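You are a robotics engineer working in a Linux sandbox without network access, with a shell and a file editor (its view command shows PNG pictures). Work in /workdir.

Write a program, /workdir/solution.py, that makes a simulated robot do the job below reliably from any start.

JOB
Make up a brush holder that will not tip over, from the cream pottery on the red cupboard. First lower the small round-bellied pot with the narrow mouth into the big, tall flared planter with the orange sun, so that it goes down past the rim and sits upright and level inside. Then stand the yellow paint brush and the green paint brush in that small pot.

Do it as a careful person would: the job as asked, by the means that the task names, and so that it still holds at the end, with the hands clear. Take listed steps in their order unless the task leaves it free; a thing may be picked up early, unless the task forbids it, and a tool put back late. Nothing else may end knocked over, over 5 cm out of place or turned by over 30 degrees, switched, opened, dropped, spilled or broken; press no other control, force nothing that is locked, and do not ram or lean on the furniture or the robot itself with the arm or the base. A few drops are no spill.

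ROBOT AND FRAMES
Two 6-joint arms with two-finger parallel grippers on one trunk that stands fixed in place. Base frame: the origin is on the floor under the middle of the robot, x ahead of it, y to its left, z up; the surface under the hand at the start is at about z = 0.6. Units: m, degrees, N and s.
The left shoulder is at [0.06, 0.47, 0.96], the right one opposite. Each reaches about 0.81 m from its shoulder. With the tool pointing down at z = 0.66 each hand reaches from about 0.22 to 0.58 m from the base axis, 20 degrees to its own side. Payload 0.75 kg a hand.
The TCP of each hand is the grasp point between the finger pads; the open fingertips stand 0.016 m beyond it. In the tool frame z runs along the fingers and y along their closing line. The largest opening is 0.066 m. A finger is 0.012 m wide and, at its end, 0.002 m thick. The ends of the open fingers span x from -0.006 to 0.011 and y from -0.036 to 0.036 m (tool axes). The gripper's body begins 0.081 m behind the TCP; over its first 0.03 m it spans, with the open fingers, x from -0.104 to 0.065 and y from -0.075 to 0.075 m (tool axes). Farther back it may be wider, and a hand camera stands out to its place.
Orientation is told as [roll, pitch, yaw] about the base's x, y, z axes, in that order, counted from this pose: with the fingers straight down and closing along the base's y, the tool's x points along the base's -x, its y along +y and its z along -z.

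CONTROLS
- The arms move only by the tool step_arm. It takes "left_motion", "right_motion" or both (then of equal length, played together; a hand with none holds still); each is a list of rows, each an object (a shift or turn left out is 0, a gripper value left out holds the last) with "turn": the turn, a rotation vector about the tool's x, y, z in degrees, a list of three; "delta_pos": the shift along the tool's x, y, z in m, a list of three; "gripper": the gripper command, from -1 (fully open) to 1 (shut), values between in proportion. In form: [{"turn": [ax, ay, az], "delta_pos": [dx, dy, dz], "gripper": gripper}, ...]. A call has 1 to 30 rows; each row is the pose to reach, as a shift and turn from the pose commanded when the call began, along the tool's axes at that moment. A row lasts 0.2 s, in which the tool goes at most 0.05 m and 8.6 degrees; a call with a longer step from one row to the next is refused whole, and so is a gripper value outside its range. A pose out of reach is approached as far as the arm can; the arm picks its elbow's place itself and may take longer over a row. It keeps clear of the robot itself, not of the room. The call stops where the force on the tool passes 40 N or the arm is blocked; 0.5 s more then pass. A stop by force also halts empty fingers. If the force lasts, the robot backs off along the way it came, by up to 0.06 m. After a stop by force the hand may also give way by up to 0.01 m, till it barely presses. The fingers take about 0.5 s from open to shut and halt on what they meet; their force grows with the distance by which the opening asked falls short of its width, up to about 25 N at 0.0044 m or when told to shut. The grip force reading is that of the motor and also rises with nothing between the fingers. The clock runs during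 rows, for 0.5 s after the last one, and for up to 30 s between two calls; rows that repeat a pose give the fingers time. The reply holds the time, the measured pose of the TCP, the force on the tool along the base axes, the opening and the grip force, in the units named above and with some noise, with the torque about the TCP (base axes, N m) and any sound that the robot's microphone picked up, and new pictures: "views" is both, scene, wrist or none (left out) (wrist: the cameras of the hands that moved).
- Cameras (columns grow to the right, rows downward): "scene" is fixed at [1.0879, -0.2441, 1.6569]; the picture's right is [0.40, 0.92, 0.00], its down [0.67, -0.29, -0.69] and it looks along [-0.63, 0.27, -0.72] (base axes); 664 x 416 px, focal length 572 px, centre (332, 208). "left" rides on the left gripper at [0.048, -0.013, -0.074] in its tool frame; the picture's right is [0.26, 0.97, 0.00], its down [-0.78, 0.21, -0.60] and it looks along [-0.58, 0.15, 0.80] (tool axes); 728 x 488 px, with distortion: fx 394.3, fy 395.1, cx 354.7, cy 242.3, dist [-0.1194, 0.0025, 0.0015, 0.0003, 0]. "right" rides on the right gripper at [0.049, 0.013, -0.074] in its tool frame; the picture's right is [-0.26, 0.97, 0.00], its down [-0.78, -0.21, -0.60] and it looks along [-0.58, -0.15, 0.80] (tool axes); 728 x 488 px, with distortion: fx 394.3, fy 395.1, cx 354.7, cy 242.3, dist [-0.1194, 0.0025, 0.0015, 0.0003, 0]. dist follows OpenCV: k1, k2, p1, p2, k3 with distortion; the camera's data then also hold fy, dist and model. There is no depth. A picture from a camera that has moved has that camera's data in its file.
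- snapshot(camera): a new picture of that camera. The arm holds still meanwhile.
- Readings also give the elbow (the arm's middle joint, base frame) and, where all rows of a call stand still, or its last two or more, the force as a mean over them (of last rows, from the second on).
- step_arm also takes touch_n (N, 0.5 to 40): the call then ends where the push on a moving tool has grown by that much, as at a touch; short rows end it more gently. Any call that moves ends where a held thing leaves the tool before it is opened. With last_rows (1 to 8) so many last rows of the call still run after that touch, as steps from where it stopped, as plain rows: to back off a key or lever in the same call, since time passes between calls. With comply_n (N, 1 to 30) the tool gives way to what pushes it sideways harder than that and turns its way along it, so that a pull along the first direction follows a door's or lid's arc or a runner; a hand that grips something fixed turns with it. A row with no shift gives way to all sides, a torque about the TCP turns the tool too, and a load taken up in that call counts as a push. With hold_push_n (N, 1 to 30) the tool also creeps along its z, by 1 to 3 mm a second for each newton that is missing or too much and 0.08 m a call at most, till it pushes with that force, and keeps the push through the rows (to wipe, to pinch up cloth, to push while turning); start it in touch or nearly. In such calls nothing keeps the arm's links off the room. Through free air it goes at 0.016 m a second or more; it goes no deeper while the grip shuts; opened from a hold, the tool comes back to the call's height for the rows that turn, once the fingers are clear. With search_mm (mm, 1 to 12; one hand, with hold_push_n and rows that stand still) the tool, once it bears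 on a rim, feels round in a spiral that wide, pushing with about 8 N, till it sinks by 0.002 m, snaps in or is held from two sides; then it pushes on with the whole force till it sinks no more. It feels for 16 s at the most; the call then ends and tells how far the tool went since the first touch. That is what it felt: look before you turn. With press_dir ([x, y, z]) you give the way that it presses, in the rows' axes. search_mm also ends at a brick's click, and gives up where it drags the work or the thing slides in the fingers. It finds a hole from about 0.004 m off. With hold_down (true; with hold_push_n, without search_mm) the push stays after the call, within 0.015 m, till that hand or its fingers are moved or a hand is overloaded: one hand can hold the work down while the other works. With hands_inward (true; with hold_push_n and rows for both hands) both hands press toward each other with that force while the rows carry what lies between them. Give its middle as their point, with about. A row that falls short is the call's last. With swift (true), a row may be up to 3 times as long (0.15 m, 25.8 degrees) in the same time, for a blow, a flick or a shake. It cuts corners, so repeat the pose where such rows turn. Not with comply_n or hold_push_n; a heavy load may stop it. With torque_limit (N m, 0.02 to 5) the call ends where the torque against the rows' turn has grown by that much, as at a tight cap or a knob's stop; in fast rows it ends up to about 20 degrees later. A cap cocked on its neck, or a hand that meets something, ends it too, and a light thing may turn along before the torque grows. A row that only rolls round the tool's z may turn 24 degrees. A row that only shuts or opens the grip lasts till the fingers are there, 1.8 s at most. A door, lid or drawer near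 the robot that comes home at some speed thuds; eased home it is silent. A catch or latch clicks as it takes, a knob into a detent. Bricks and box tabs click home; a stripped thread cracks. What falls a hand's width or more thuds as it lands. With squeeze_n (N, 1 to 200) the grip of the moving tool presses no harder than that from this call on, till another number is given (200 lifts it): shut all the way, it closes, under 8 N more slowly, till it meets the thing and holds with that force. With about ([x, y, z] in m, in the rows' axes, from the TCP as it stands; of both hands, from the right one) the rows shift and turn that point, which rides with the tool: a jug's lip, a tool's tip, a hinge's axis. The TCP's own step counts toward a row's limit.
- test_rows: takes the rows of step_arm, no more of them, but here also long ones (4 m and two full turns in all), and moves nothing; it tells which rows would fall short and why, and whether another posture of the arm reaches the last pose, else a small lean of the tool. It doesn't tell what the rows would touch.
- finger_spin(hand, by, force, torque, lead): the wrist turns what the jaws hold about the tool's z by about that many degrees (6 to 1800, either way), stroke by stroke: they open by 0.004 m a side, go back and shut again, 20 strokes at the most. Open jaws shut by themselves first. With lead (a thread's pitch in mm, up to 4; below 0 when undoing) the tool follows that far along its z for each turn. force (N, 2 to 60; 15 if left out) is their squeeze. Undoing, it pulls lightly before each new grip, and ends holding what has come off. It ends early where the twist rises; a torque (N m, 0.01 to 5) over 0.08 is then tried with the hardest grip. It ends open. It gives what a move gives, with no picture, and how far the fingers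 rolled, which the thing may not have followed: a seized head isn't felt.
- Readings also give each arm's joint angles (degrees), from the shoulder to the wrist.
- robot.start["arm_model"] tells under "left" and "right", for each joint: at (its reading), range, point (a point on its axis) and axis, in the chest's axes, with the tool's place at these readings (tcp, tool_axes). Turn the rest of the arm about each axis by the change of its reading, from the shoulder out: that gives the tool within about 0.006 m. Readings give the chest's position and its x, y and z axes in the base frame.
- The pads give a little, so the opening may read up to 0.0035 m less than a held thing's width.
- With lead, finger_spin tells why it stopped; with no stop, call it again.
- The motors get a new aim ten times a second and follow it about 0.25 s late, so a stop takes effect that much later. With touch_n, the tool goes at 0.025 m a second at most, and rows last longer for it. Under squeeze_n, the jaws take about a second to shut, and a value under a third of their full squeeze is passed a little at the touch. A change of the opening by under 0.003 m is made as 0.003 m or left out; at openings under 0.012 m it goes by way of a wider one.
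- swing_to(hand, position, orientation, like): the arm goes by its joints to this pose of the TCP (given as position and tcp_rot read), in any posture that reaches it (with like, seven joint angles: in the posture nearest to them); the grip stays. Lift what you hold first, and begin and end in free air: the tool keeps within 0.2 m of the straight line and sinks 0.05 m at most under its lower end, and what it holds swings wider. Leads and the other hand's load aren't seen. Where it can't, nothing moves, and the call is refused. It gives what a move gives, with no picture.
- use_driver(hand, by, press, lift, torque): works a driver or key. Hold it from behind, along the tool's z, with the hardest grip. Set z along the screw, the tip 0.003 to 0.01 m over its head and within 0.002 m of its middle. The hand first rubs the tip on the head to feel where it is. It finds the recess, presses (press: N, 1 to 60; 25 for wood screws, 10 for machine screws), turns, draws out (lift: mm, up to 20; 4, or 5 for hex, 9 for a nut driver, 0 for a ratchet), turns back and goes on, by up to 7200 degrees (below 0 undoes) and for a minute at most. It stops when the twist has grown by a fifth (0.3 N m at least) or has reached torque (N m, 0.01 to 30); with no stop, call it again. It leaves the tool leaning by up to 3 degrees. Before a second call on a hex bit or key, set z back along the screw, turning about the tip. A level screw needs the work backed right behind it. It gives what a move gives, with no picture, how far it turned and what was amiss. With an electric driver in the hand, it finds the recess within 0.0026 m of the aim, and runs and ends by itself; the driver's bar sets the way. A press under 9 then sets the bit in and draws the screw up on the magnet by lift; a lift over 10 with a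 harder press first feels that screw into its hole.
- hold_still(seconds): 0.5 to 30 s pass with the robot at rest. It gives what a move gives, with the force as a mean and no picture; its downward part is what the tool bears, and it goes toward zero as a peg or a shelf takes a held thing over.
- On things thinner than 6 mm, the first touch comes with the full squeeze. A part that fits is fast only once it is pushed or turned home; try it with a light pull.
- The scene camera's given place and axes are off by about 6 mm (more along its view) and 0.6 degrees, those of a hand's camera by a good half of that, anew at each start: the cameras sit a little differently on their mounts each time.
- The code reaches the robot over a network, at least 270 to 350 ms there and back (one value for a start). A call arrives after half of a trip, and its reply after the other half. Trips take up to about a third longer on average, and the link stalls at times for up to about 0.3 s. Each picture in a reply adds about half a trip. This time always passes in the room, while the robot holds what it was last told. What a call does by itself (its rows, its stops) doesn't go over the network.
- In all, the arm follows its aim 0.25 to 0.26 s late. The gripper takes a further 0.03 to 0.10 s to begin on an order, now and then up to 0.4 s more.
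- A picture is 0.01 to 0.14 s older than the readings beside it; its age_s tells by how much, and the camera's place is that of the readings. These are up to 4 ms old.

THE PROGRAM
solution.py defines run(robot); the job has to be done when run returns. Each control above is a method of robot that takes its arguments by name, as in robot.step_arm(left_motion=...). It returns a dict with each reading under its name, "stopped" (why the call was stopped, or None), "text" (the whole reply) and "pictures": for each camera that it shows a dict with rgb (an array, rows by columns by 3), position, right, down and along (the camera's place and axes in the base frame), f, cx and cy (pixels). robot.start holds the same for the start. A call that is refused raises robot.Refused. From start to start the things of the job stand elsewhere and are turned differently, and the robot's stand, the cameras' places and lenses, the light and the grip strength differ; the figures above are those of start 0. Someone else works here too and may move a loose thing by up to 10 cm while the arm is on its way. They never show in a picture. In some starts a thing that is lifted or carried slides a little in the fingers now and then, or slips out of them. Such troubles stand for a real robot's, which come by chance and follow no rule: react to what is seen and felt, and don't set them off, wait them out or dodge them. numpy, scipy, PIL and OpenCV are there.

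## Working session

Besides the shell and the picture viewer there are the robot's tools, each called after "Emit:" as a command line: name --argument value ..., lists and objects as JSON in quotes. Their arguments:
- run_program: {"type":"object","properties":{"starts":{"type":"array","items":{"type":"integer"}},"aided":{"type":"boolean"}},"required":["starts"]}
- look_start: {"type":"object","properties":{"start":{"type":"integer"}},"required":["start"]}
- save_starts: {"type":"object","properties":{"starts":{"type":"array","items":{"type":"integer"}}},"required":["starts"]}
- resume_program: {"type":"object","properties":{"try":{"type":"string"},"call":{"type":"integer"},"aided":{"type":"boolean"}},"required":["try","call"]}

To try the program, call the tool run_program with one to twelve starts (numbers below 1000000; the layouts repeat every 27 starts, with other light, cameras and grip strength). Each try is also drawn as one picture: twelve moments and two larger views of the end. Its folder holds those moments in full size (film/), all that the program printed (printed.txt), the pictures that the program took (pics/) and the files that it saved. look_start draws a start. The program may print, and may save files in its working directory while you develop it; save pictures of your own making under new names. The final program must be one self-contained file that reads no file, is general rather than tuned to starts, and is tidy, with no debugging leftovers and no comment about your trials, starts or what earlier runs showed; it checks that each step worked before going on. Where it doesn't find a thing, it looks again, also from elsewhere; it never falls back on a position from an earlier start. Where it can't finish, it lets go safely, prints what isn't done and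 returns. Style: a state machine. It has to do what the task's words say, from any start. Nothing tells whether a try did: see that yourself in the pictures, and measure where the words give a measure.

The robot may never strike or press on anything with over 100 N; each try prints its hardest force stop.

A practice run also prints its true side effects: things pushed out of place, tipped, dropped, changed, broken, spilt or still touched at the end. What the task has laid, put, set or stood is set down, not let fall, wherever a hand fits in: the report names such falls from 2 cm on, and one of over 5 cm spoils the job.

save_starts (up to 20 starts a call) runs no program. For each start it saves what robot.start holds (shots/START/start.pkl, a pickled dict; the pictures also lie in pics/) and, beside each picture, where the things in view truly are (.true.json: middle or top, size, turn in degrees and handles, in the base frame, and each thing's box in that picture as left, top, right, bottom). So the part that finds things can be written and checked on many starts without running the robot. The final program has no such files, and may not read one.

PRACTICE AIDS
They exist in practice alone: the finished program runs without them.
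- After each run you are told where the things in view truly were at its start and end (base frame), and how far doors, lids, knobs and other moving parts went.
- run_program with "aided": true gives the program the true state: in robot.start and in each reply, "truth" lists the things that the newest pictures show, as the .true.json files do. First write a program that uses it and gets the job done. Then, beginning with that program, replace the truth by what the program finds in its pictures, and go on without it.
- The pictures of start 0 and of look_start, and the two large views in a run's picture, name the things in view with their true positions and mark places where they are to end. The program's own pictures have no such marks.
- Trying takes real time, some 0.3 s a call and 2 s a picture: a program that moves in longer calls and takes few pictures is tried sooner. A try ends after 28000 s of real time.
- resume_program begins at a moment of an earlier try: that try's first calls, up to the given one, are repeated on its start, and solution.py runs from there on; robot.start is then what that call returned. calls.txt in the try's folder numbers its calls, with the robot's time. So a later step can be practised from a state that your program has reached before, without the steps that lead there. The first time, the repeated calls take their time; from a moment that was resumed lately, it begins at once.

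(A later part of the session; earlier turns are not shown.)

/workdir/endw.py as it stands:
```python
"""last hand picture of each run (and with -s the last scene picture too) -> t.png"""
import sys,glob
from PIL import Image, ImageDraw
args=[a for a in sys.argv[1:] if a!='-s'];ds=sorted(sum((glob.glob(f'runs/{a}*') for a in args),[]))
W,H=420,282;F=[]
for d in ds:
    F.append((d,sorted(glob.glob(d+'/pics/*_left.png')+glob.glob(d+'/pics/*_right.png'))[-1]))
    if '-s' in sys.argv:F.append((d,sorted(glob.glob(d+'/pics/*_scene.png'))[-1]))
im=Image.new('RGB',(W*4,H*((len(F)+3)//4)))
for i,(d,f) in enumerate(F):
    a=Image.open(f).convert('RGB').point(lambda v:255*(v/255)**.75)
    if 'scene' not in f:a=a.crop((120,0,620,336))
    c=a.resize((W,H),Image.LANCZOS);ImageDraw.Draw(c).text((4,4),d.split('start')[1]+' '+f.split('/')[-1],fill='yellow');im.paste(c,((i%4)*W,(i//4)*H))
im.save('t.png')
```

View /workdir/t.png

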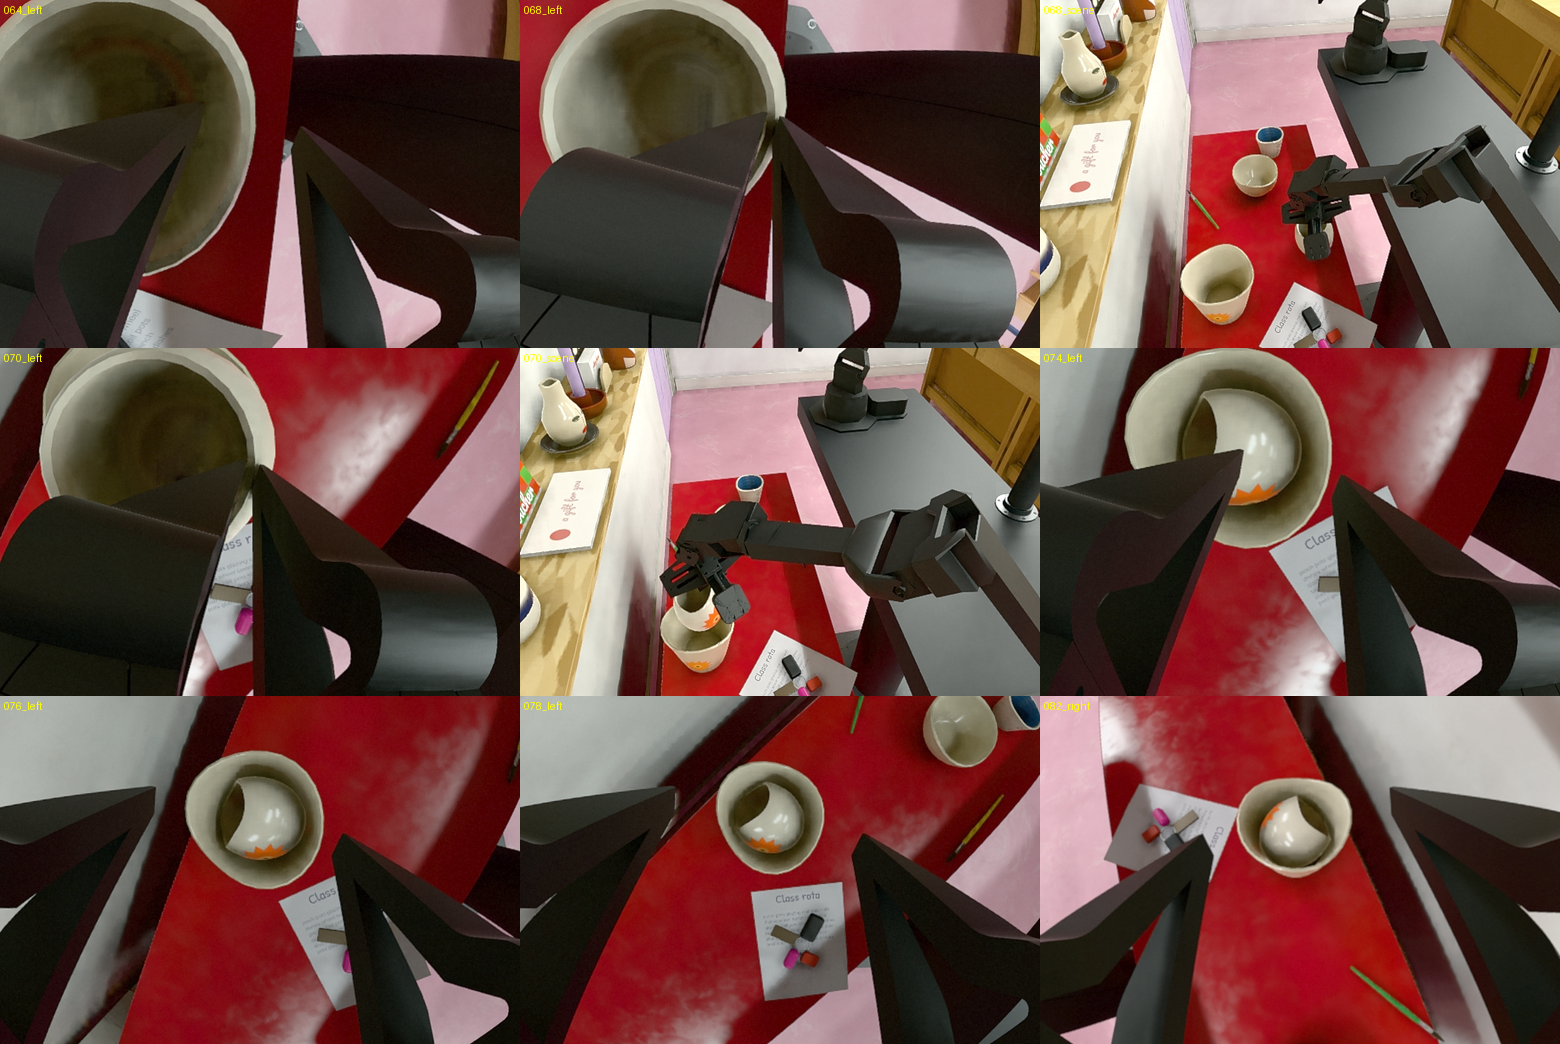

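```bash
cd /workdir && cat probe.py; cat src/h_arm.py; sed -n 20,155p src/c_things.py
```

```text
import pickle
def run(robot):
    s = robot.start
    o = robot.step_arm(right_motion=[{"delta_pos": [0, 0, 0]}], views="both")
    pickle.dump((s, o), open("probe.pkl", "wb"))
    for k in ("right_position", "right_tcp_rot", "right_joint angles", "right_grip_width", "right_grip_force", "right_contact_force"):
        print(k, s.get(k))
    t = o.get("truth") or []
    for x in (t.get("things", []) if isinstance(t, dict) else t):
        if x["name"] in ("paint brush", "sun planter", "sun pinch pot"):
            print({k: v for k, v in x.items() if k != "box"})


# ---------------------------------------------------------------- moving an arm

LIGHT_SQUEEZE, FULL_SQUEEZE = 7, 200
FIRM_GRIP = 16                     # a grip force below this is not the fingers' full strength


class Setback(Exception):
    """A step did not go as planned."""


class Arm:
    """Moves one arm along joint paths and makes up for the lag that friction leaves in its joints."""

    def __init__(self, robot, world, hand):
        self.robot, self.world, self.hand = robot, world, hand
        self.command = world.readings[hand].q
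        self.way = np.zeros(6)              # the way that each joint last went
        self.learned = np.zeros((2, 6))     # further lag when going up and going down
        self.grip_force = 0

    @property
    def width(self):
        return self.world.readings[self.hand].width

    @property
    def tool(self):
        return self.world.tool(self.hand)

    def lag(self, q, way):
        """The reading less the command, once the joints have come to rest after going these ways."""
        reach = length((forward(self.hand, q)[1] - SHOULDER[self.hand])[:2])
        rising = np.array([-0.12, -0.3, -0.7, -0.15, 0.55, -0.1]) * DEG + self.learned[0]
        falling = np.array([0.14, 0.2 + 3.2 * reach, 0.1, 0.1, 0.8, 0.25]) * DEG + self.learned[1]
        return np.where(way > 0, rising, np.where(way < 0, falling, 0))

    def send(self, commands, width=None, **options):
        """Plays rows through these joint commands, with one opening or a run of them; returns the last reply."""
        gaps = [] if width is None else np.atleast_1d(width)
        commands = commands + commands[-1:] * (len(gaps) - len(commands))
        for first in range(0, len(commands), 30):
            batch = np.array(commands[first:first + 30])
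            steps = tool_at(self.hand, self.command).inv() @ tool_at(self.hand, batch)
            rows = [{"delta_pos": p.tolist(), "turn": turn.tolist()} for p, turn in zip(steps.p, rotvec(steps.R) / DEG)]
            for row, gap in zip(rows, gaps[first:]):
                row["gripper"] = float(np.clip(1 - 2 * gap / FULL_OPEN, -1, 1))
            try:
                reply = self.robot.step_arm(**{self.hand + "_motion": rows}, **options)
            except self.robot.Refused as refusal:
                raise Setback(f"a move was refused ({refusal})")
            self.note(reply)
            self.command = batch[-1]
            if reply["stopped"] or "as far as the arm can" in reply["text"]:
                self.resync()
            if reply["stopped"]:
                raise Setback(f"the {self.hand} arm {reply['stopped']}")
        return reply

    def note(self, reply):
        self.grip_force = reply[self.hand + "_grip_force"]
        for hand in HANDS:
            self.world.note_reading(hand, read_arm(hand, reply))

    def resync(self):
        """Rows count from the commanded pose; where that is not known, sets it to where the arm is."""
        reading = self.world.readings[self.hand]
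        self.command, self.way = reading.q - [0, 0.4 * DEG, 0, 0, 0, 0], np.zeros(6)
        pose = tool_at(self.hand, self.command)
        angles = Rotation.from_matrix(pose.R @ DOWN_POSE).as_euler("xyz", degrees=True)
        try:
            self.note(self.robot.swing_to(hand=self.hand, position=pose.p.tolist(), orientation=angles.tolist(),
                                          like=list(reading.angles)))
        except self.robot.Refused:
            self.command = reading.q

    def rest(self, width=None, rows=1, **options):
        return self.send([self.command] * rows, width, **options)

    def shut(self):
        """Closes the fingers in small steps, so that they do not jolt what they touch."""
        self.rest(np.r_[np.arange(self.width - 0.006, 0.007, -0.006), 0, 0])
        self.firm_up()

    def scoop(self, goal):
        """Shuts slanted fingers on the top: the hand sinks so that the lower tip stays down, and they touch lightly."""
        self.line(goal, 0.0015, np.linspace(self.width, 0.012, 6)[1:], free=False)
        self.rest(0, rows=6, squeeze_n=LIGHT_SQUEEZE)
        self.rest(0, rows=3, squeeze_n=FULL_SQUEEZE)

    def firm_up(self):
        """Fingers that have halted with little force press harder only on a fresh order to shut."""
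        if self.grip_force < FIRM_GRIP and self.width > 0.004:
            self.rest([0.004, 0.004, 0, 0, 0, 0], squeeze_n=FULL_SQUEEZE)

    def follow(self, legs, step=0.04, width=None, free=True, **options):
        """Goes through legs of true joint vectors, `step` metres a row, with a short halt after each."""
        start = here = self.world.readings[self.hand].q
        last, commands, travel = self.command, [], np.zeros(6)
        for leg in legs:
            corners = [last]
            for there in self.world.motor_joints(self.hand, np.array(leg)):
                change = there - here
                way = np.where(np.abs(change) > 0.06 * DEG, np.sign(change), self.way)
                travel = np.where(way == self.way, travel, 0) + np.abs(change)
                corners += [here - self.lag(here, way), there - self.lag(there, way)]
                here, self.way = there, way
            corners = list(np.minimum(corners, Q_STOP))
            fine = np.vstack([np.linspace(a, b, int(np.abs(b - a).max() / (0.3 * DEG)) + 2)[:-1]
                              for a, b in zip(corners, corners[1:])] + corners[-1:])
            tools = tool_at(self.hand, fine)
            turns = length(rotvec((tools[:-1].inv() @ tools[1:]).R))
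            need = np.maximum(length(np.diff(tools.p, axis=0)) / step, turns / min(7 * DEG, 5 * step))
            clock = np.r_[0, np.cumsum(np.maximum(need, np.abs(np.diff(fine, axis=0)).max(1) / (9 * DEG)) + 1e-9)]
            ticks = np.linspace(0, clock[-1], int(clock[-1]) + 2)[1:]
            last = corners[-1]
            commands += list(np.stack([np.interp(ticks, clock, column) for column in fine.T], -1)) + [last]
        self.send(commands, width, **options)
        if free:
            q = self.world.readings[self.hand].q
            surprise = np.clip(q - here, -2 * DEG, 2 * DEG) * np.where(travel > 0.5 * DEG, 0.8, 0.5)
            self.learned += surprise * np.where([self.way >= 0, self.way <= 0], 1, 0.4)

    def line(self, goal, step=0.015, width=None, free=True, **options):
        """Goes straight to a true tool pose."""
        start = self.tool
        count = int(length(goal.p - start.p) / 0.015 + length(rotvec(goal.R @ start.R.T)) / (5 * DEG)) + 1
        q = inverse(self.hand, start.toward(goal, np.arange(1, count + 1) / count))
        here = self.world.joints(self.hand)
        slack = Space(self.world, self.hand, other_arm=False).slack
        allowed = np.minimum(slack(here), 0) - np.array([10, 2, 10, 15, 7, 5]) * DEG
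        if not (slack(q) > allowed).all() or np.abs(np.diff(np.vstack([here, q]), axis=0)).max() > 40 * DEG:
            raise Setback(f"a straight move is out of the {self.hand} arm's reach")
        self.follow([q], step, width, free, **options)

    def trim(self, goal, within=0.0035):
        """Closes what is left of the gap to a true tool pose."""
        for _ in range(2):
            if length(goal.p - self.tool.p) + 0.06 * length(rotvec(goal.R @ self.tool.R.T)) < within:
                return
            self.line(goal)

    def travel(self, goal, width=None, load=None):
        """Goes through free air to a true joint vector; tells whether there was a path."""
        space = Space(self.world, self.hand)
        path = space.path(self.world.joints(self.hand), goal, max(self.width, width or 0), load)
        if path is not None:
            self.follow([[q] for q in path], 0.02 if load else 0.04, width)
        return path is not None

class Thing:
    """Something with a pose in the base frame or, while it is held, in a hand's frame."""

    def __init__(self, name):
        self.name = name
        self.pose = None
        self.hand = None               # the hand that holds it
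        self.inside = None             # the vessel that it stands in or leans on

    def __str__(self):
        return f"the {self.name}"

    @property
    def known(self):
        return self.pose is not None

    @property
    def on_top(self):
        return self.hand is None and self.inside is None


class Vessel(Thing):
    """Hand-made pottery: a body of revolution with a few harmonics of unknown phase on it."""

    LEVELS = np.array([0, .05, .12, .22, .35, .5, .65, .8, .92, .98, 1])
    AROUND = np.arange(48) * 2 * np.pi / 48

    def __init__(self, name, height, radii, foot_waves, lip_waves, rim_waves):
        super().__init__(name)
        self.height, self.radii = height / 1000, np.array(radii) / 1000
        self.zs, self.radius, self.mouth = self.LEVELS * self.height, self.radii.max(), self.radii[-1] - WALL
        t = np.r_[self.LEVELS, 1][:, None, None]
        radii, out = np.r_[self.radii, self.mouth][:, None, None], heading(self.AROUND)
        self.rings = radii * out + t * self.height * UP
        swell = ((1 - t) * self.harmonics(foot_waves) + t * self.harmonics(lip_waves)) / 100
        self.bends = (radii * out)[..., None] * swell[:, :, None] \
            + UP[:, None] * (t * t * self.harmonics(rim_waves) / 1000)[:, :, None]
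        self.gaps = self.gap_table()

    def harmonics(self, waves):
        columns = []
        for k, (a, b) in enumerate(np.reshape(waves, (4, 2)), 1):
            c, s = np.cos(k * self.AROUND), np.sin(k * self.AROUND)
            columns += [a * c + b * s, a * s - b * c]
        return np.stack(columns, -1)

    def gap_table(self):
        """Distance to the wall by radius (columns) and height (rows), in millimetre steps."""
        z = np.arange(0.002, self.height - 0.001, 0.001)
        wall = np.c_[np.interp(z, self.zs, self.radii) - WALL / 2, z]
        floor = [(r, FLOOR / 2) for r in np.arange(0, self.radii[0], 0.001)]
        free = np.ones((300, 200), "u1")
        for r, h in np.vstack([wall, floor]):
            free[int(round(1000 * h)) + 80, int(round(1000 * r))] = 0
        return cv2.distanceTransform(free, cv2.DIST_L2, cv2.DIST_MASK_PRECISE) / 1000 - 0.0035

    def gap(self, local):
        """Distance of points in the vessel's frame from its wall."""
        r, z = 1000 * np.hypot(local[..., 0], local[..., 1]), 1000 * local[..., 2] + 80
        return self.gaps[np.clip(z + 0.5, 0, 299).astype(int), np.minimum(r + 0.5, 199).astype(int)]

    def spheres(self):
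        ring = heading(np.arange(12) * np.pi / 6)
        levels = np.arange(0.012, self.height, 0.02)
        centres = [(np.interp(z, self.zs, self.radii) - 0.011) * ring + z * UP for z in levels]
        return np.vstack(centres), np.full(12 * len(levels), 0.012)

    def hides(self, local, eye, margin):
        """Whether the wall lies between the eye and points, all in the vessel's frame."""
        rise = eye[2] - local[:, 2:]
        t = (self.zs - local[:, 2:]) / np.where(np.abs(rise) < 1e-6, 1e-6, rise)
        r = length(local[:, None, :2] + t[..., None] * (eye[:2] - local[:, None, :2]))
        inside = (local[:, 2] < self.height) & (length(local[:, :2]) < np.interp(local[:, 2], self.zs, self.radii))
        crosses = (t > 0) & (t < 1) & (r < self.radii + margin)
        through_mouth = crosses[:, -1] & (r[:, -1] < self.mouth - margin) & (local[:, 2] > 0)
        return np.where(inside, ~through_mouth, crosses.any(1))

    def facing(self, seen):
        """The cosine of the angle at which a camera looks into the mouth, given poses in its frame."""
        return -(unit(seen.p + self.height * seen.axis) * seen.axis).sum(-1)

    def outline(self, view, seen, waves, spacing=5):
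        """Points along the silhouette, their shape terms and outward directions in the picture."""
        mesh, bends = self.rings[:-1].reshape(-1, 3), self.bends[:-1].reshape(-1, 3, 8)
        points = seen.apply(mesh + bends @ waves)
        flat = points[:, :2] / np.maximum(points[:, 2:], 0.01)
        a = cv2.convexHull(flat.astype("f4"), returnPoints=False)[:, 0]
        b = np.roll(a, -1)
        sides = length(flat[b] - flat[a]) * view.f[0]
        run = np.r_[0, np.cumsum(sides)]
        count = int(np.clip(run[-1] / spacing, 24, 140))
        t = (np.arange(count) + 0.5) / count * run[-1]
        i = np.searchsorted(run, t) - 1
        f = ((t - run[i]) / sides[i])[:, None]
        local = mesh[a[i]] * (1 - f) + mesh[b[i]] * f
        bend = bends[a[i]] * (1 - f[..., None]) + bends[b[i]] * f[..., None]
        return local, bend, ring_normals(view.pixels(seen.apply(local + bend @ waves)))

    def features(self, view, seen, waves):
        def silhouette(at, _):
            behind = at("red", 3.5) * at("red", 5) if self.hand is None else 1 - at("dark", 3.5)
            return (at("light", -1) - at("light", 1)) * at("cream", -2.5) * behind / 40

        def lip(at, _):
            bright, dim = at("light", 1.2), at("light", -1.2)
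            return 5 * (bright - dim) / (bright + 10) * (1 - at("dark", -3)) * (1 - at("red", -3)) * (1 - at("red", 2))

        def rough_silhouette(at, _):
            return at("cream", -1.5) * at("red", 1.5)

        found = [] if self.inside else [Feature(*self.outline(view, seen, waves), silhouette, rough_silhouette)]
        if self.name == "pot" and self.facing(seen) > 0.2:
            ring, bend = self.rings[-1], self.bends[-1]
            normals = ring_normals(view.pixels(seen.apply(ring + bend @ waves)))
            found.append(Feature(ring, bend, normals, lip, rough_lip))
        return found

    def probes(self, view, seen, waves):
        """Points that must show the vessel's colour, a little inside its silhouette."""
        local, bend, _ = self.outline(view, seen, waves, spacing=12)
        inset = 0.003 + 2 * seen.p[2] / view.f[0]
        local = local + bend @ waves
        return local + inset * unit(UP * self.height / 2 - local)

    def colour(self, view, u):
        return np.maximum(view.at("cream", u), view.at("blue", u) if self.name == "cup" else 0)


def rough_lip(at, _):
    """The mouth is darker and warmer in colour than the rim around it."""
    bright, dim = at("light", 1.2), at("light", -1.2)
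    contrast = 2 * (bright - dim) / (bright + 10) + 4 * (at("paint", -1.2) - at("paint", 1.2))
    return np.clip(contrast, -1, 1.5) * at("cream", -1.5)
```

```bash
cd /workdir && cat > solution.py <<'EOF'
import pickle
def show(o):
    t = o.get("truth") or []
    for x in (t.get("things", []) if isinstance(t, dict) else t):
        if x["name"] in ("sun planter", "sun pinch pot") and "centre" in x:
            print("  ", {k: v for k, v in x.items() if k != "box"})
def run(robot):
    s = robot.start
    for k in ("left_position", "left_tcp_rot", "left_joint angles", "left_grip_width", "left_grip_force", "left_contact_force"):
        print(k, s.get(k))
    show(s)
    o = robot.step_arm(left_motion=[{"delta_pos": [0, 0, 0]}], views="both")
    show(o)
EOF
cat src/f_space.py | sed -n 1,130p; sed -n 1,58p src/d_world.py
```

```text
# ---------------------------------------------------------------- free space and paths

Q_LOW = np.array([-150, -90, -62, -150, 14, -168]) * DEG
Q_HIGH = np.array([150, 69, 78, 150, 118, 168]) * DEG
Q_STOP = np.array([179, 69.8, 90, 179, 127, 179]) * DEG
REACH = np.array([0.5, 0.5, 0.4, 0.2, 0.25, 0.12])   # about how far the hand goes for a radian of each joint
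TIP_SPHERES, FINGER_SPHERES = 4, 16
CLUTTER = 0.015                    # height of flat things, such as keys, that may lie on the top


def hand_spheres(hand, width):
    """Spheres that fill the gripper in the tool's frame: fingertips first, then fingers, then the rest."""
    finger = [(0.003, 0.002, 0.012, 0.005), (0.002, 0.004, 0.002, 0.007),
              (0.006, 0.008, -0.012, 0.008), (-0.006, 0.008, -0.012, 0.008),
              (0.013, 0.010, -0.028, 0.010), (-0.013, 0.010, -0.028, 0.010),
              (0.018, 0.011, -0.046, 0.012), (-0.018, 0.011, -0.046, 0.012),
              (0.012, 0.016, -0.068, 0.016), (-0.012, 0.016, -0.068, 0.016)]
    rows = [(x, side * (width / 2 + y), z, r) for x, y, z, r in finger for side in (1, -1)]
    rows += [(x, y, -0.093, 0.016) for x in (-0.015, 0.015) for y in (-0.061, -0.03, 0, 0.03, 0.061)]
    rows += [(-0.083, 0, -0.108, 0.031), (-0.045, 0, -0.115, 0.02),
             (0.053, -0.013 if hand == "left" else 0.013, -0.081, 0.014),
             (0, 0, -0.125, 0.035), (0, 0, -0.16, 0.04), (0, 0, -0.2, 0.042)]
    rows = np.array(rows)
    return rows[:, :3], rows[:, 3]


def arm_spheres(hand, q, width):
    elbow, wrist, tool = forward(hand, q)
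    centres, radii = hand_spheres(hand, width)
    f, g = np.linspace(0, 0.83, 6)[:, None], np.array([0.5, 0.75])[:, None]
    fore = elbow[..., None, :] * (1 - f) + wrist[..., None, :] * f
    upper = SHOULDER[hand] * (1 - g) + elbow[..., None, :] * g
    return (np.concatenate([tool.apply(centres), fore, upper], -2),
            np.r_[radii, 0.05, 0.045, 0.04, 0.035, 0.035, 0.04, 0.05, 0.05])


def corner_gap(a, b):
    """Distance from a solid quadrant, given the distances beyond its two faces."""
    return np.hypot(np.maximum(a, 0), np.maximum(b, 0)) + np.minimum(np.maximum(a, b), 0)


class Space:
    """What one arm must keep clear of, as the world is estimated now."""

    def __init__(self, world, hand, without=None, other_arm=True):
        self.world, self.hand = world, hand
        self.things = [(t, world.where(t).inv()) for t in world.things.values()
                       if t.known and t.hand is None and t is not without]
        self.offsets = world.x[world.at[hand, "joints"]]
        self.other = None
        if other_arm:
            other = other_hand(hand)
            centres, radii = arm_spheres(other, world.joints(other), world.readings[other].width)
            keep = np.r_[0:FINGER_SPHERES:3, FINGER_SPHERES:len(radii)]
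            self.other = centres[keep], radii[keep] + 0.015

    def slack(self, q):
        """How far joint vectors are from the nearest limit; NaN counts as beyond it."""
        motor = np.nan_to_num(q - self.offsets, nan=9)
        return np.minimum(motor - Q_LOW, Q_HIGH - motor)

    def clearance(self, q, width, load=None, touch=()):
        """Least gap for each joint vector. The fingers may meet what is in `touch`; `load` is (thing, pose)."""
        points, radii = arm_spheres(self.hand, q, width)
        links = np.arange(len(radii) - 8, len(radii))
        if load:
            centres, sizes = load[0].spheres()
            points = np.concatenate([points, (tool_at(self.hand, q) @ load[1]).apply(centres)], -2)
            radii = np.r_[radii, sizes]
        x, y, z = np.moveaxis(points, -1, 0)
        gap = z - TOP
        gap[..., FINGER_SPHERES:links[-1]] -= CLUTTER
        if "top" in touch:
            gap[..., :TIP_SPHERES] = 1
        beam = corner_gap(x - BEAM_FRONT, np.maximum(BEAM_Z[0] - z, z - BEAM_Z[1]))
        gap = np.minimum(gap, np.maximum(beam, np.abs(y) - BEAM_SIDE))
        tower = corner_gap(np.hypot(x - SHOULDER["left"][0], np.abs(y) - SHOULDER["left"][1]) - 0.09, z - 1.0)
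        tower[..., links] = 1
        gap = np.minimum(gap, np.minimum(tower, self.world.beyond_lost(points)))
        if self.world.back:
            depth = self.world.back[1] - points @ self.world.back[0] - 0.015
            gap = np.minimum(gap, np.minimum(corner_gap(depth, SHELF_Z[0] - z), depth + WALL_GAP))
        for thing, into in self.things:
            apart = thing.gap(points @ into.R.T + into.p)
            if thing in touch:
                apart[..., :FINGER_SPHERES] = 1
            gap = np.minimum(gap, apart)
        if self.other:
            centres, sizes = self.other
            squares = (points ** 2).sum(-1)[..., None] - 2 * points @ centres.T + (centres ** 2).sum(-1)
            gap = np.minimum(gap, (np.sqrt(np.maximum(squares, 0)) - sizes).min(-1))
        return (gap - radii).min(-1)

    def cost(self, stages, least=0.002):
        """Cost of passing through stages (poses, width, load, touch) of one shape; inf where it cannot be done."""
        shape = stages[0][0].shape
        index, total, first = np.arange(int(np.prod(shape))), 0, None
        joints = []
        for poses, *_ in stages:
            q = inverse(self.hand, Pose(poses.p.reshape(-1, 3)[index], poses.R.reshape(-1, 3, 3)[index]))
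            slack = self.slack(q)
            first = q if first is None else first
            keep = (slack.min(-1) > 0) & (np.abs(q - first).max(-1) < 50 * DEG)
            total = np.maximum(total, (ramp(slack, np.array([8, 6, 14, 40, 16, 20]) * DEG, 0) ** 2).sum(-1))[keep]
            index, first, joints = index[keep], first[keep], [j[keep] for j in joints + [q]]
        tight = np.ones(len(index))
        for q, (_, *rest) in zip(joints, stages):
            live = np.flatnonzero(tight > least)
            for part in np.array_split(live, len(live) // 3000 + 1):
                tight[part] = np.minimum(tight[part], self.clearance(q[part], *rest))
        costs = np.full(int(np.prod(shape)), np.inf)
        costs[index] = np.where(tight > least, total + 3 * ramp(tight, 0.022, 0) ** 2, np.inf)
        return costs.reshape(shape)

    def hazard(self, q, load):
        """How much harm it would do to lose the load at these joint vectors: high up, near an edge, over pottery."""
        thing, pose = load[0], tool_at(self.hand, q) @ load[1]
        middle = pose.p + pose.axis * thing.height / 2
        harm = ((middle[..., 2] - TOP) / 0.12) ** 2 + 5 * ramp(self.world.inset(middle), 0.1, 0)
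        for other, into in self.things:
            if isinstance(other, Vessel) and other.on_top:
                harm += 2 * ramp(length((middle @ into.R.T + into.p)[..., :2]) - other.radius, 0.06, 0)
        return harm + (15 * (1 - pose.axis[..., 2]) if isinstance(thing, Vessel) else 0)

    def waypoints(self, start, goal, spread):
        """Random joint vectors near the way between two others, drawn both by the joints and by the tool's pose."""
        random, count = self.world.random, 300
        shares = np.clip(random.uniform(-0.3, 1.3, (3, count, 1)), 0, 1)


# ---------------------------------------------------------------- the estimate of the world

def top_points(step, z=TOP):
    """A grid over all of the level that the top can take up, as rows by columns by 3."""
    x, y = np.meshgrid(np.arange(0.05, 0.85, step), np.arange(-0.8, 0.8, step), indexing="ij")
    return np.stack([x, y, np.full_like(x, z)], -1)


CELLS = top_points(0.01)
DRIFT = np.r_[[0.0013] * 3, [0.3 * DEG] * 3]   # part of a tool's error that changes with the posture


class World:
    """Kalman filter over the errors of the cameras and arms and over the poses of the things."""

    def __init__(self):
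        self.things = make_things()
        self.fingers = {hand: Fingers(hand) for hand in HANDS}
        self.readings, self.mounts = {}, {}
        self.back = None               # the top's back edge: its normal and its distance
        self.back_seen = None          # how well a picture showed it, that picture, and two sight lines to it
        self.upset = False             # whether something may have fallen since it was last looked at
        self.lost_at = None            # where the planter stood when it was last lost from sight
        self.bare = np.zeros(CELLS.shape[:2], bool)
        self.random = np.random.default_rng(0)
        spreads = {"scene": np.r_[0.003, 0.003, 0.010, [0.4 * DEG] * 3]}
        for hand in HANDS:
            spreads[hand, "joints"] = np.array([1, 0.7, 1, 1.5, 2.5, 4]) * DEG
            spreads[hand, "mount"] = np.r_[0.0025, 0.0025, 0.005, [0.3 * DEG] * 3]
            spreads[hand, "offset"] = np.full(3, 0.002)
            spreads[hand, "drift"] = DRIFT
        for name in self.things:
            spreads[name] = np.zeros(6)
            spreads[name, "waves"] = np.full(8 if isinstance(self.things[name], Vessel) else 0, 0.7)
        ends = np.cumsum([len(s) for s in spreads.values()])
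        self.at = {key: slice(end - len(s), end) for (key, s), end in zip(spreads.items(), ends)}
        self.P = np.diag(np.concatenate(list(spreads.values())) ** 2)
        self.x = np.zeros(len(self.P))
        self.x[self.at["scene"]][2] = 0.006

    # poses for the estimate, or for a batch of states X

    def error(self, key, X=None):
        e = (self.x if X is None else X)[..., self.at[key]]
        return Pose(e[..., :3], rot(e[..., 3:]))

    def tool(self, hand, reading=None, X=None):
        """Where the tool truly is when the motors give this reading."""
        X, reading = self.x if X is None else X, reading or self.readings[hand]
        bent = tool_at(hand, reading.q + X[..., self.at[hand, "joints"]])
        pose = bent @ tool_at(hand, reading.q).inv() @ reading.pose
        drift = self.error((hand, "drift"), X)
        return Pose(pose.p + drift.p, drift.R @ pose.R) @ Pose(X[..., self.at[hand, "offset"]], np.eye(3))

    def joints(self, hand):
        return inverse(hand, self.tool(hand))
```

Emit:
resume_program --try "058_start710" --call 55 --aided true

```text
start 710: the program ran to its end; ended at 149 s after 1 calls; force stops 0; side effects: sun cup is still touched; sun cup does not stay where it was left; picture: runs/059_start710/film.png
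truly, at the start (base frame, m): sun pinch pot middle [0.473, -0.11, 0.641], turned -175.0 degrees; sun planter top [0.556, 0.073, 0.607], turned 175.0 degrees; paint brush middle [0.259, -0.198, 0.604], turned 93.0 degrees; paint brush middle [0.59, -0.205, 0.604], turned -60.0 degrees; terracotta cup middle [0.675, -0.458, 1.054], turned -98.0 degrees; card pack middle [0.712, -0.344, 1.059], turned -90.0 degrees; card holder middle [0.711, -0.344, 1.072], turned -90.0 degrees; candle holder middle [0.715, -0.225, 1.039], turned -90.0 degrees; candle middle [0.715, -0.225, 1.135], turned -90.0 degrees; envelope pack middle [0.678, 0.072, 1.024], turned -90.0 degrees; saucer middle [0.715, -0.11, 1.03], turned -98.0 degrees; cream bud vase middle [0.715, -0.11, 1.078], turned -98.0 degrees; pink bud vase middle [0.74, -0.533, 1.096], turned -98.0 degrees; sun planter middle [0.556, 0.073, 0.657], turned 175.0 degrees; key bunch middle [0.345, 0.186, 0.61], turned -70.0 degrees; sun bowl middle [0.429, -0.256, 0.636], turned -110.0 degrees
truly, at the end (base frame, m): sun pinch pot middle [0.524, 0.077, 0.764], turned -139.0 degrees; paint brush middle [0.259, -0.198, 0.604], turned 93.0 degrees; sun cup top [0.519, 0.074, 0.731], turned -139.0 degrees; paint brush middle [0.59, -0.205, 0.604], turned -60.0 degrees; sun planter middle [0.535, 0.079, 0.657], turned 168.0 degrees; envelope pack middle [0.678, 0.072, 1.024], turned -90.0 degrees; key bunch middle [0.345, 0.186, 0.61], turned -70.0 degrees; rota sheet middle [0.333, 0.187, 0.601], its own corners [[0.299, 0.315, 0.601], [0.202, 0.188, 0.6], [0.368, 0.06, 0.605], [0.465, 0.187, 0.6]], 100% lying open; saucer middle [0.715, -0.11, 1.03], turned -98.0 degrees; striped mug middle [0.71, 0.24, 1.051], turned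 -90.0 degrees; voucher stand middle [0.761, 0.077, 1.105], turned -90.0 degrees; cream bud vase middle [0.715, -0.11, 1.078], turned -98.0 degrees; sun bowl middle [0.429, -0.256, 0.636], turned -110.0 degrees; candle holder middle [0.715, -0.225, 1.039], turned -90.0 degrees; terracotta cup middle [0.675, -0.458, 1.054], turned -98.0 degrees
left_position [0.4991, 0.0711, 0.8225]
left_tcp_rot [9.5, 17.9, 119.8]
left_joint angles [37.0, 49.1, 0.0, 60.7, 18.5, 58.7, 147.3]
left_grip_width 0.0044
left_grip_force 23.0
left_contact_force [23.8, -18.5, -8.0]
   {'name': 'sun pinch pot', 'centre': [0.524, 0.077, 0.764], 'size': [0.096, 0.091, 0.082], 'yaw': -139.0, 'tilt': 10, 'foot_top_z': [0.714, 0.814]}
   {'name': 'sun planter', 'centre': [0.535, 0.079, 0.657], 'size': [0.144, 0.137, 0.113], 'yaw': 168.0, 'tilt': 0, 'foot_top_z': [0.6, 0.713]}
   {'name': 'sun pinch pot', 'centre': [0.524, 0.077, 0.764], 'size': [0.096, 0.091, 0.082], 'yaw': -139.0, 'tilt': 10, 'foot_top_z': [0.714, 0.814]}
   {'name': 'sun planter', 'centre': [0.535, 0.079, 0.657], 'size': [0.144, 0.137, 0.113], 'yaw': 168.0, 'tilt': 0, 'foot_top_z': [0.6, 0.713]}
```

```bash
cd /workdir && cp old/final_v11.py solution.py && wc -l solution.py src/*.py && ls
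```

```text
  2517 solution.py
   156 src/a_kin.py
    89 src/b_view.py
   273 src/c_things.py
   325 src/d_world.py
   414 src/e_find.py
   218 src/f_space.py
   356 src/g_plan.py
   149 src/h_arm.py
   537 src/i_job.py
   126 src/z_dev.py
  5160 total
__pycache__
all.py
build.sh
e.py
e1.py
e2.py
e3.py
e4.py
e5.py
ed.py
endm.py
endw.py
fitfinger.py
fitshape.py
h1.txt
h2.txt
h3.txt
h4.txt
hb.sh
heads.pkl
held_eps.pkl
held_looks0.pkl
held_looks1.pkl
held_new.txt
held_old.txt
laytop.py
lib.py
logm.py
m0.png
m1.png
m2.png
mk_hang.py
mk_held.py
mk_held2.py
ml.png
mont.py
mr.png
o0.txt
o1.txt
old
paths.pkl
pics
probe.py
runs
s1.txt
s2.txt
s3.txt
s4.txt
sb.sh
shape.pkl
shots
solution.py
src
start0
summ.py
syn0.txt
syn1.txt
t.png
t0.png
t1.png
t1.py
t2.png
t2.py
t3.py
t_352.py
t_621.py
t_702.py
t_astray.py
t_back.py
t_beam.py
t_far.py
t_fin.py
t_gf.py
t_goal.py
t_gone.py
t_head.py
t_held.py
t_hue.py
t_hue2.py
t_insp.py
t_log.py
t_mis2.py
t_misfit.py
t_moves.py
t_noway.py
t_p444.py
t_p444b.py
t_p444c.py
t_p444d.py
t_p444e.py
t_path.py
t_paths.py
t_pitch.py
t_plan.py
t_scene.py
t_show.py
t_stand.py
t_swivel.py
t_swv.py
t_syn.py
t_tip.py
t_tip2.py
t_tipdata.py
t_tipplan.py
tip.pkl
topview.py
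tr.sh
u1.txt
u2.txt
vm.py
x_grip.py
x_h5.py
x_h6.py
x_held.py
x_held2.py
x_held3.py
x_held4.py
x_stress.py
xm.py
```

```bash
cd /workdir && python3 endw.py 058 && ls -la t.png
```

```text
-rw-r--r-- 1 agent agent 1001165 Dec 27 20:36 t.png
```

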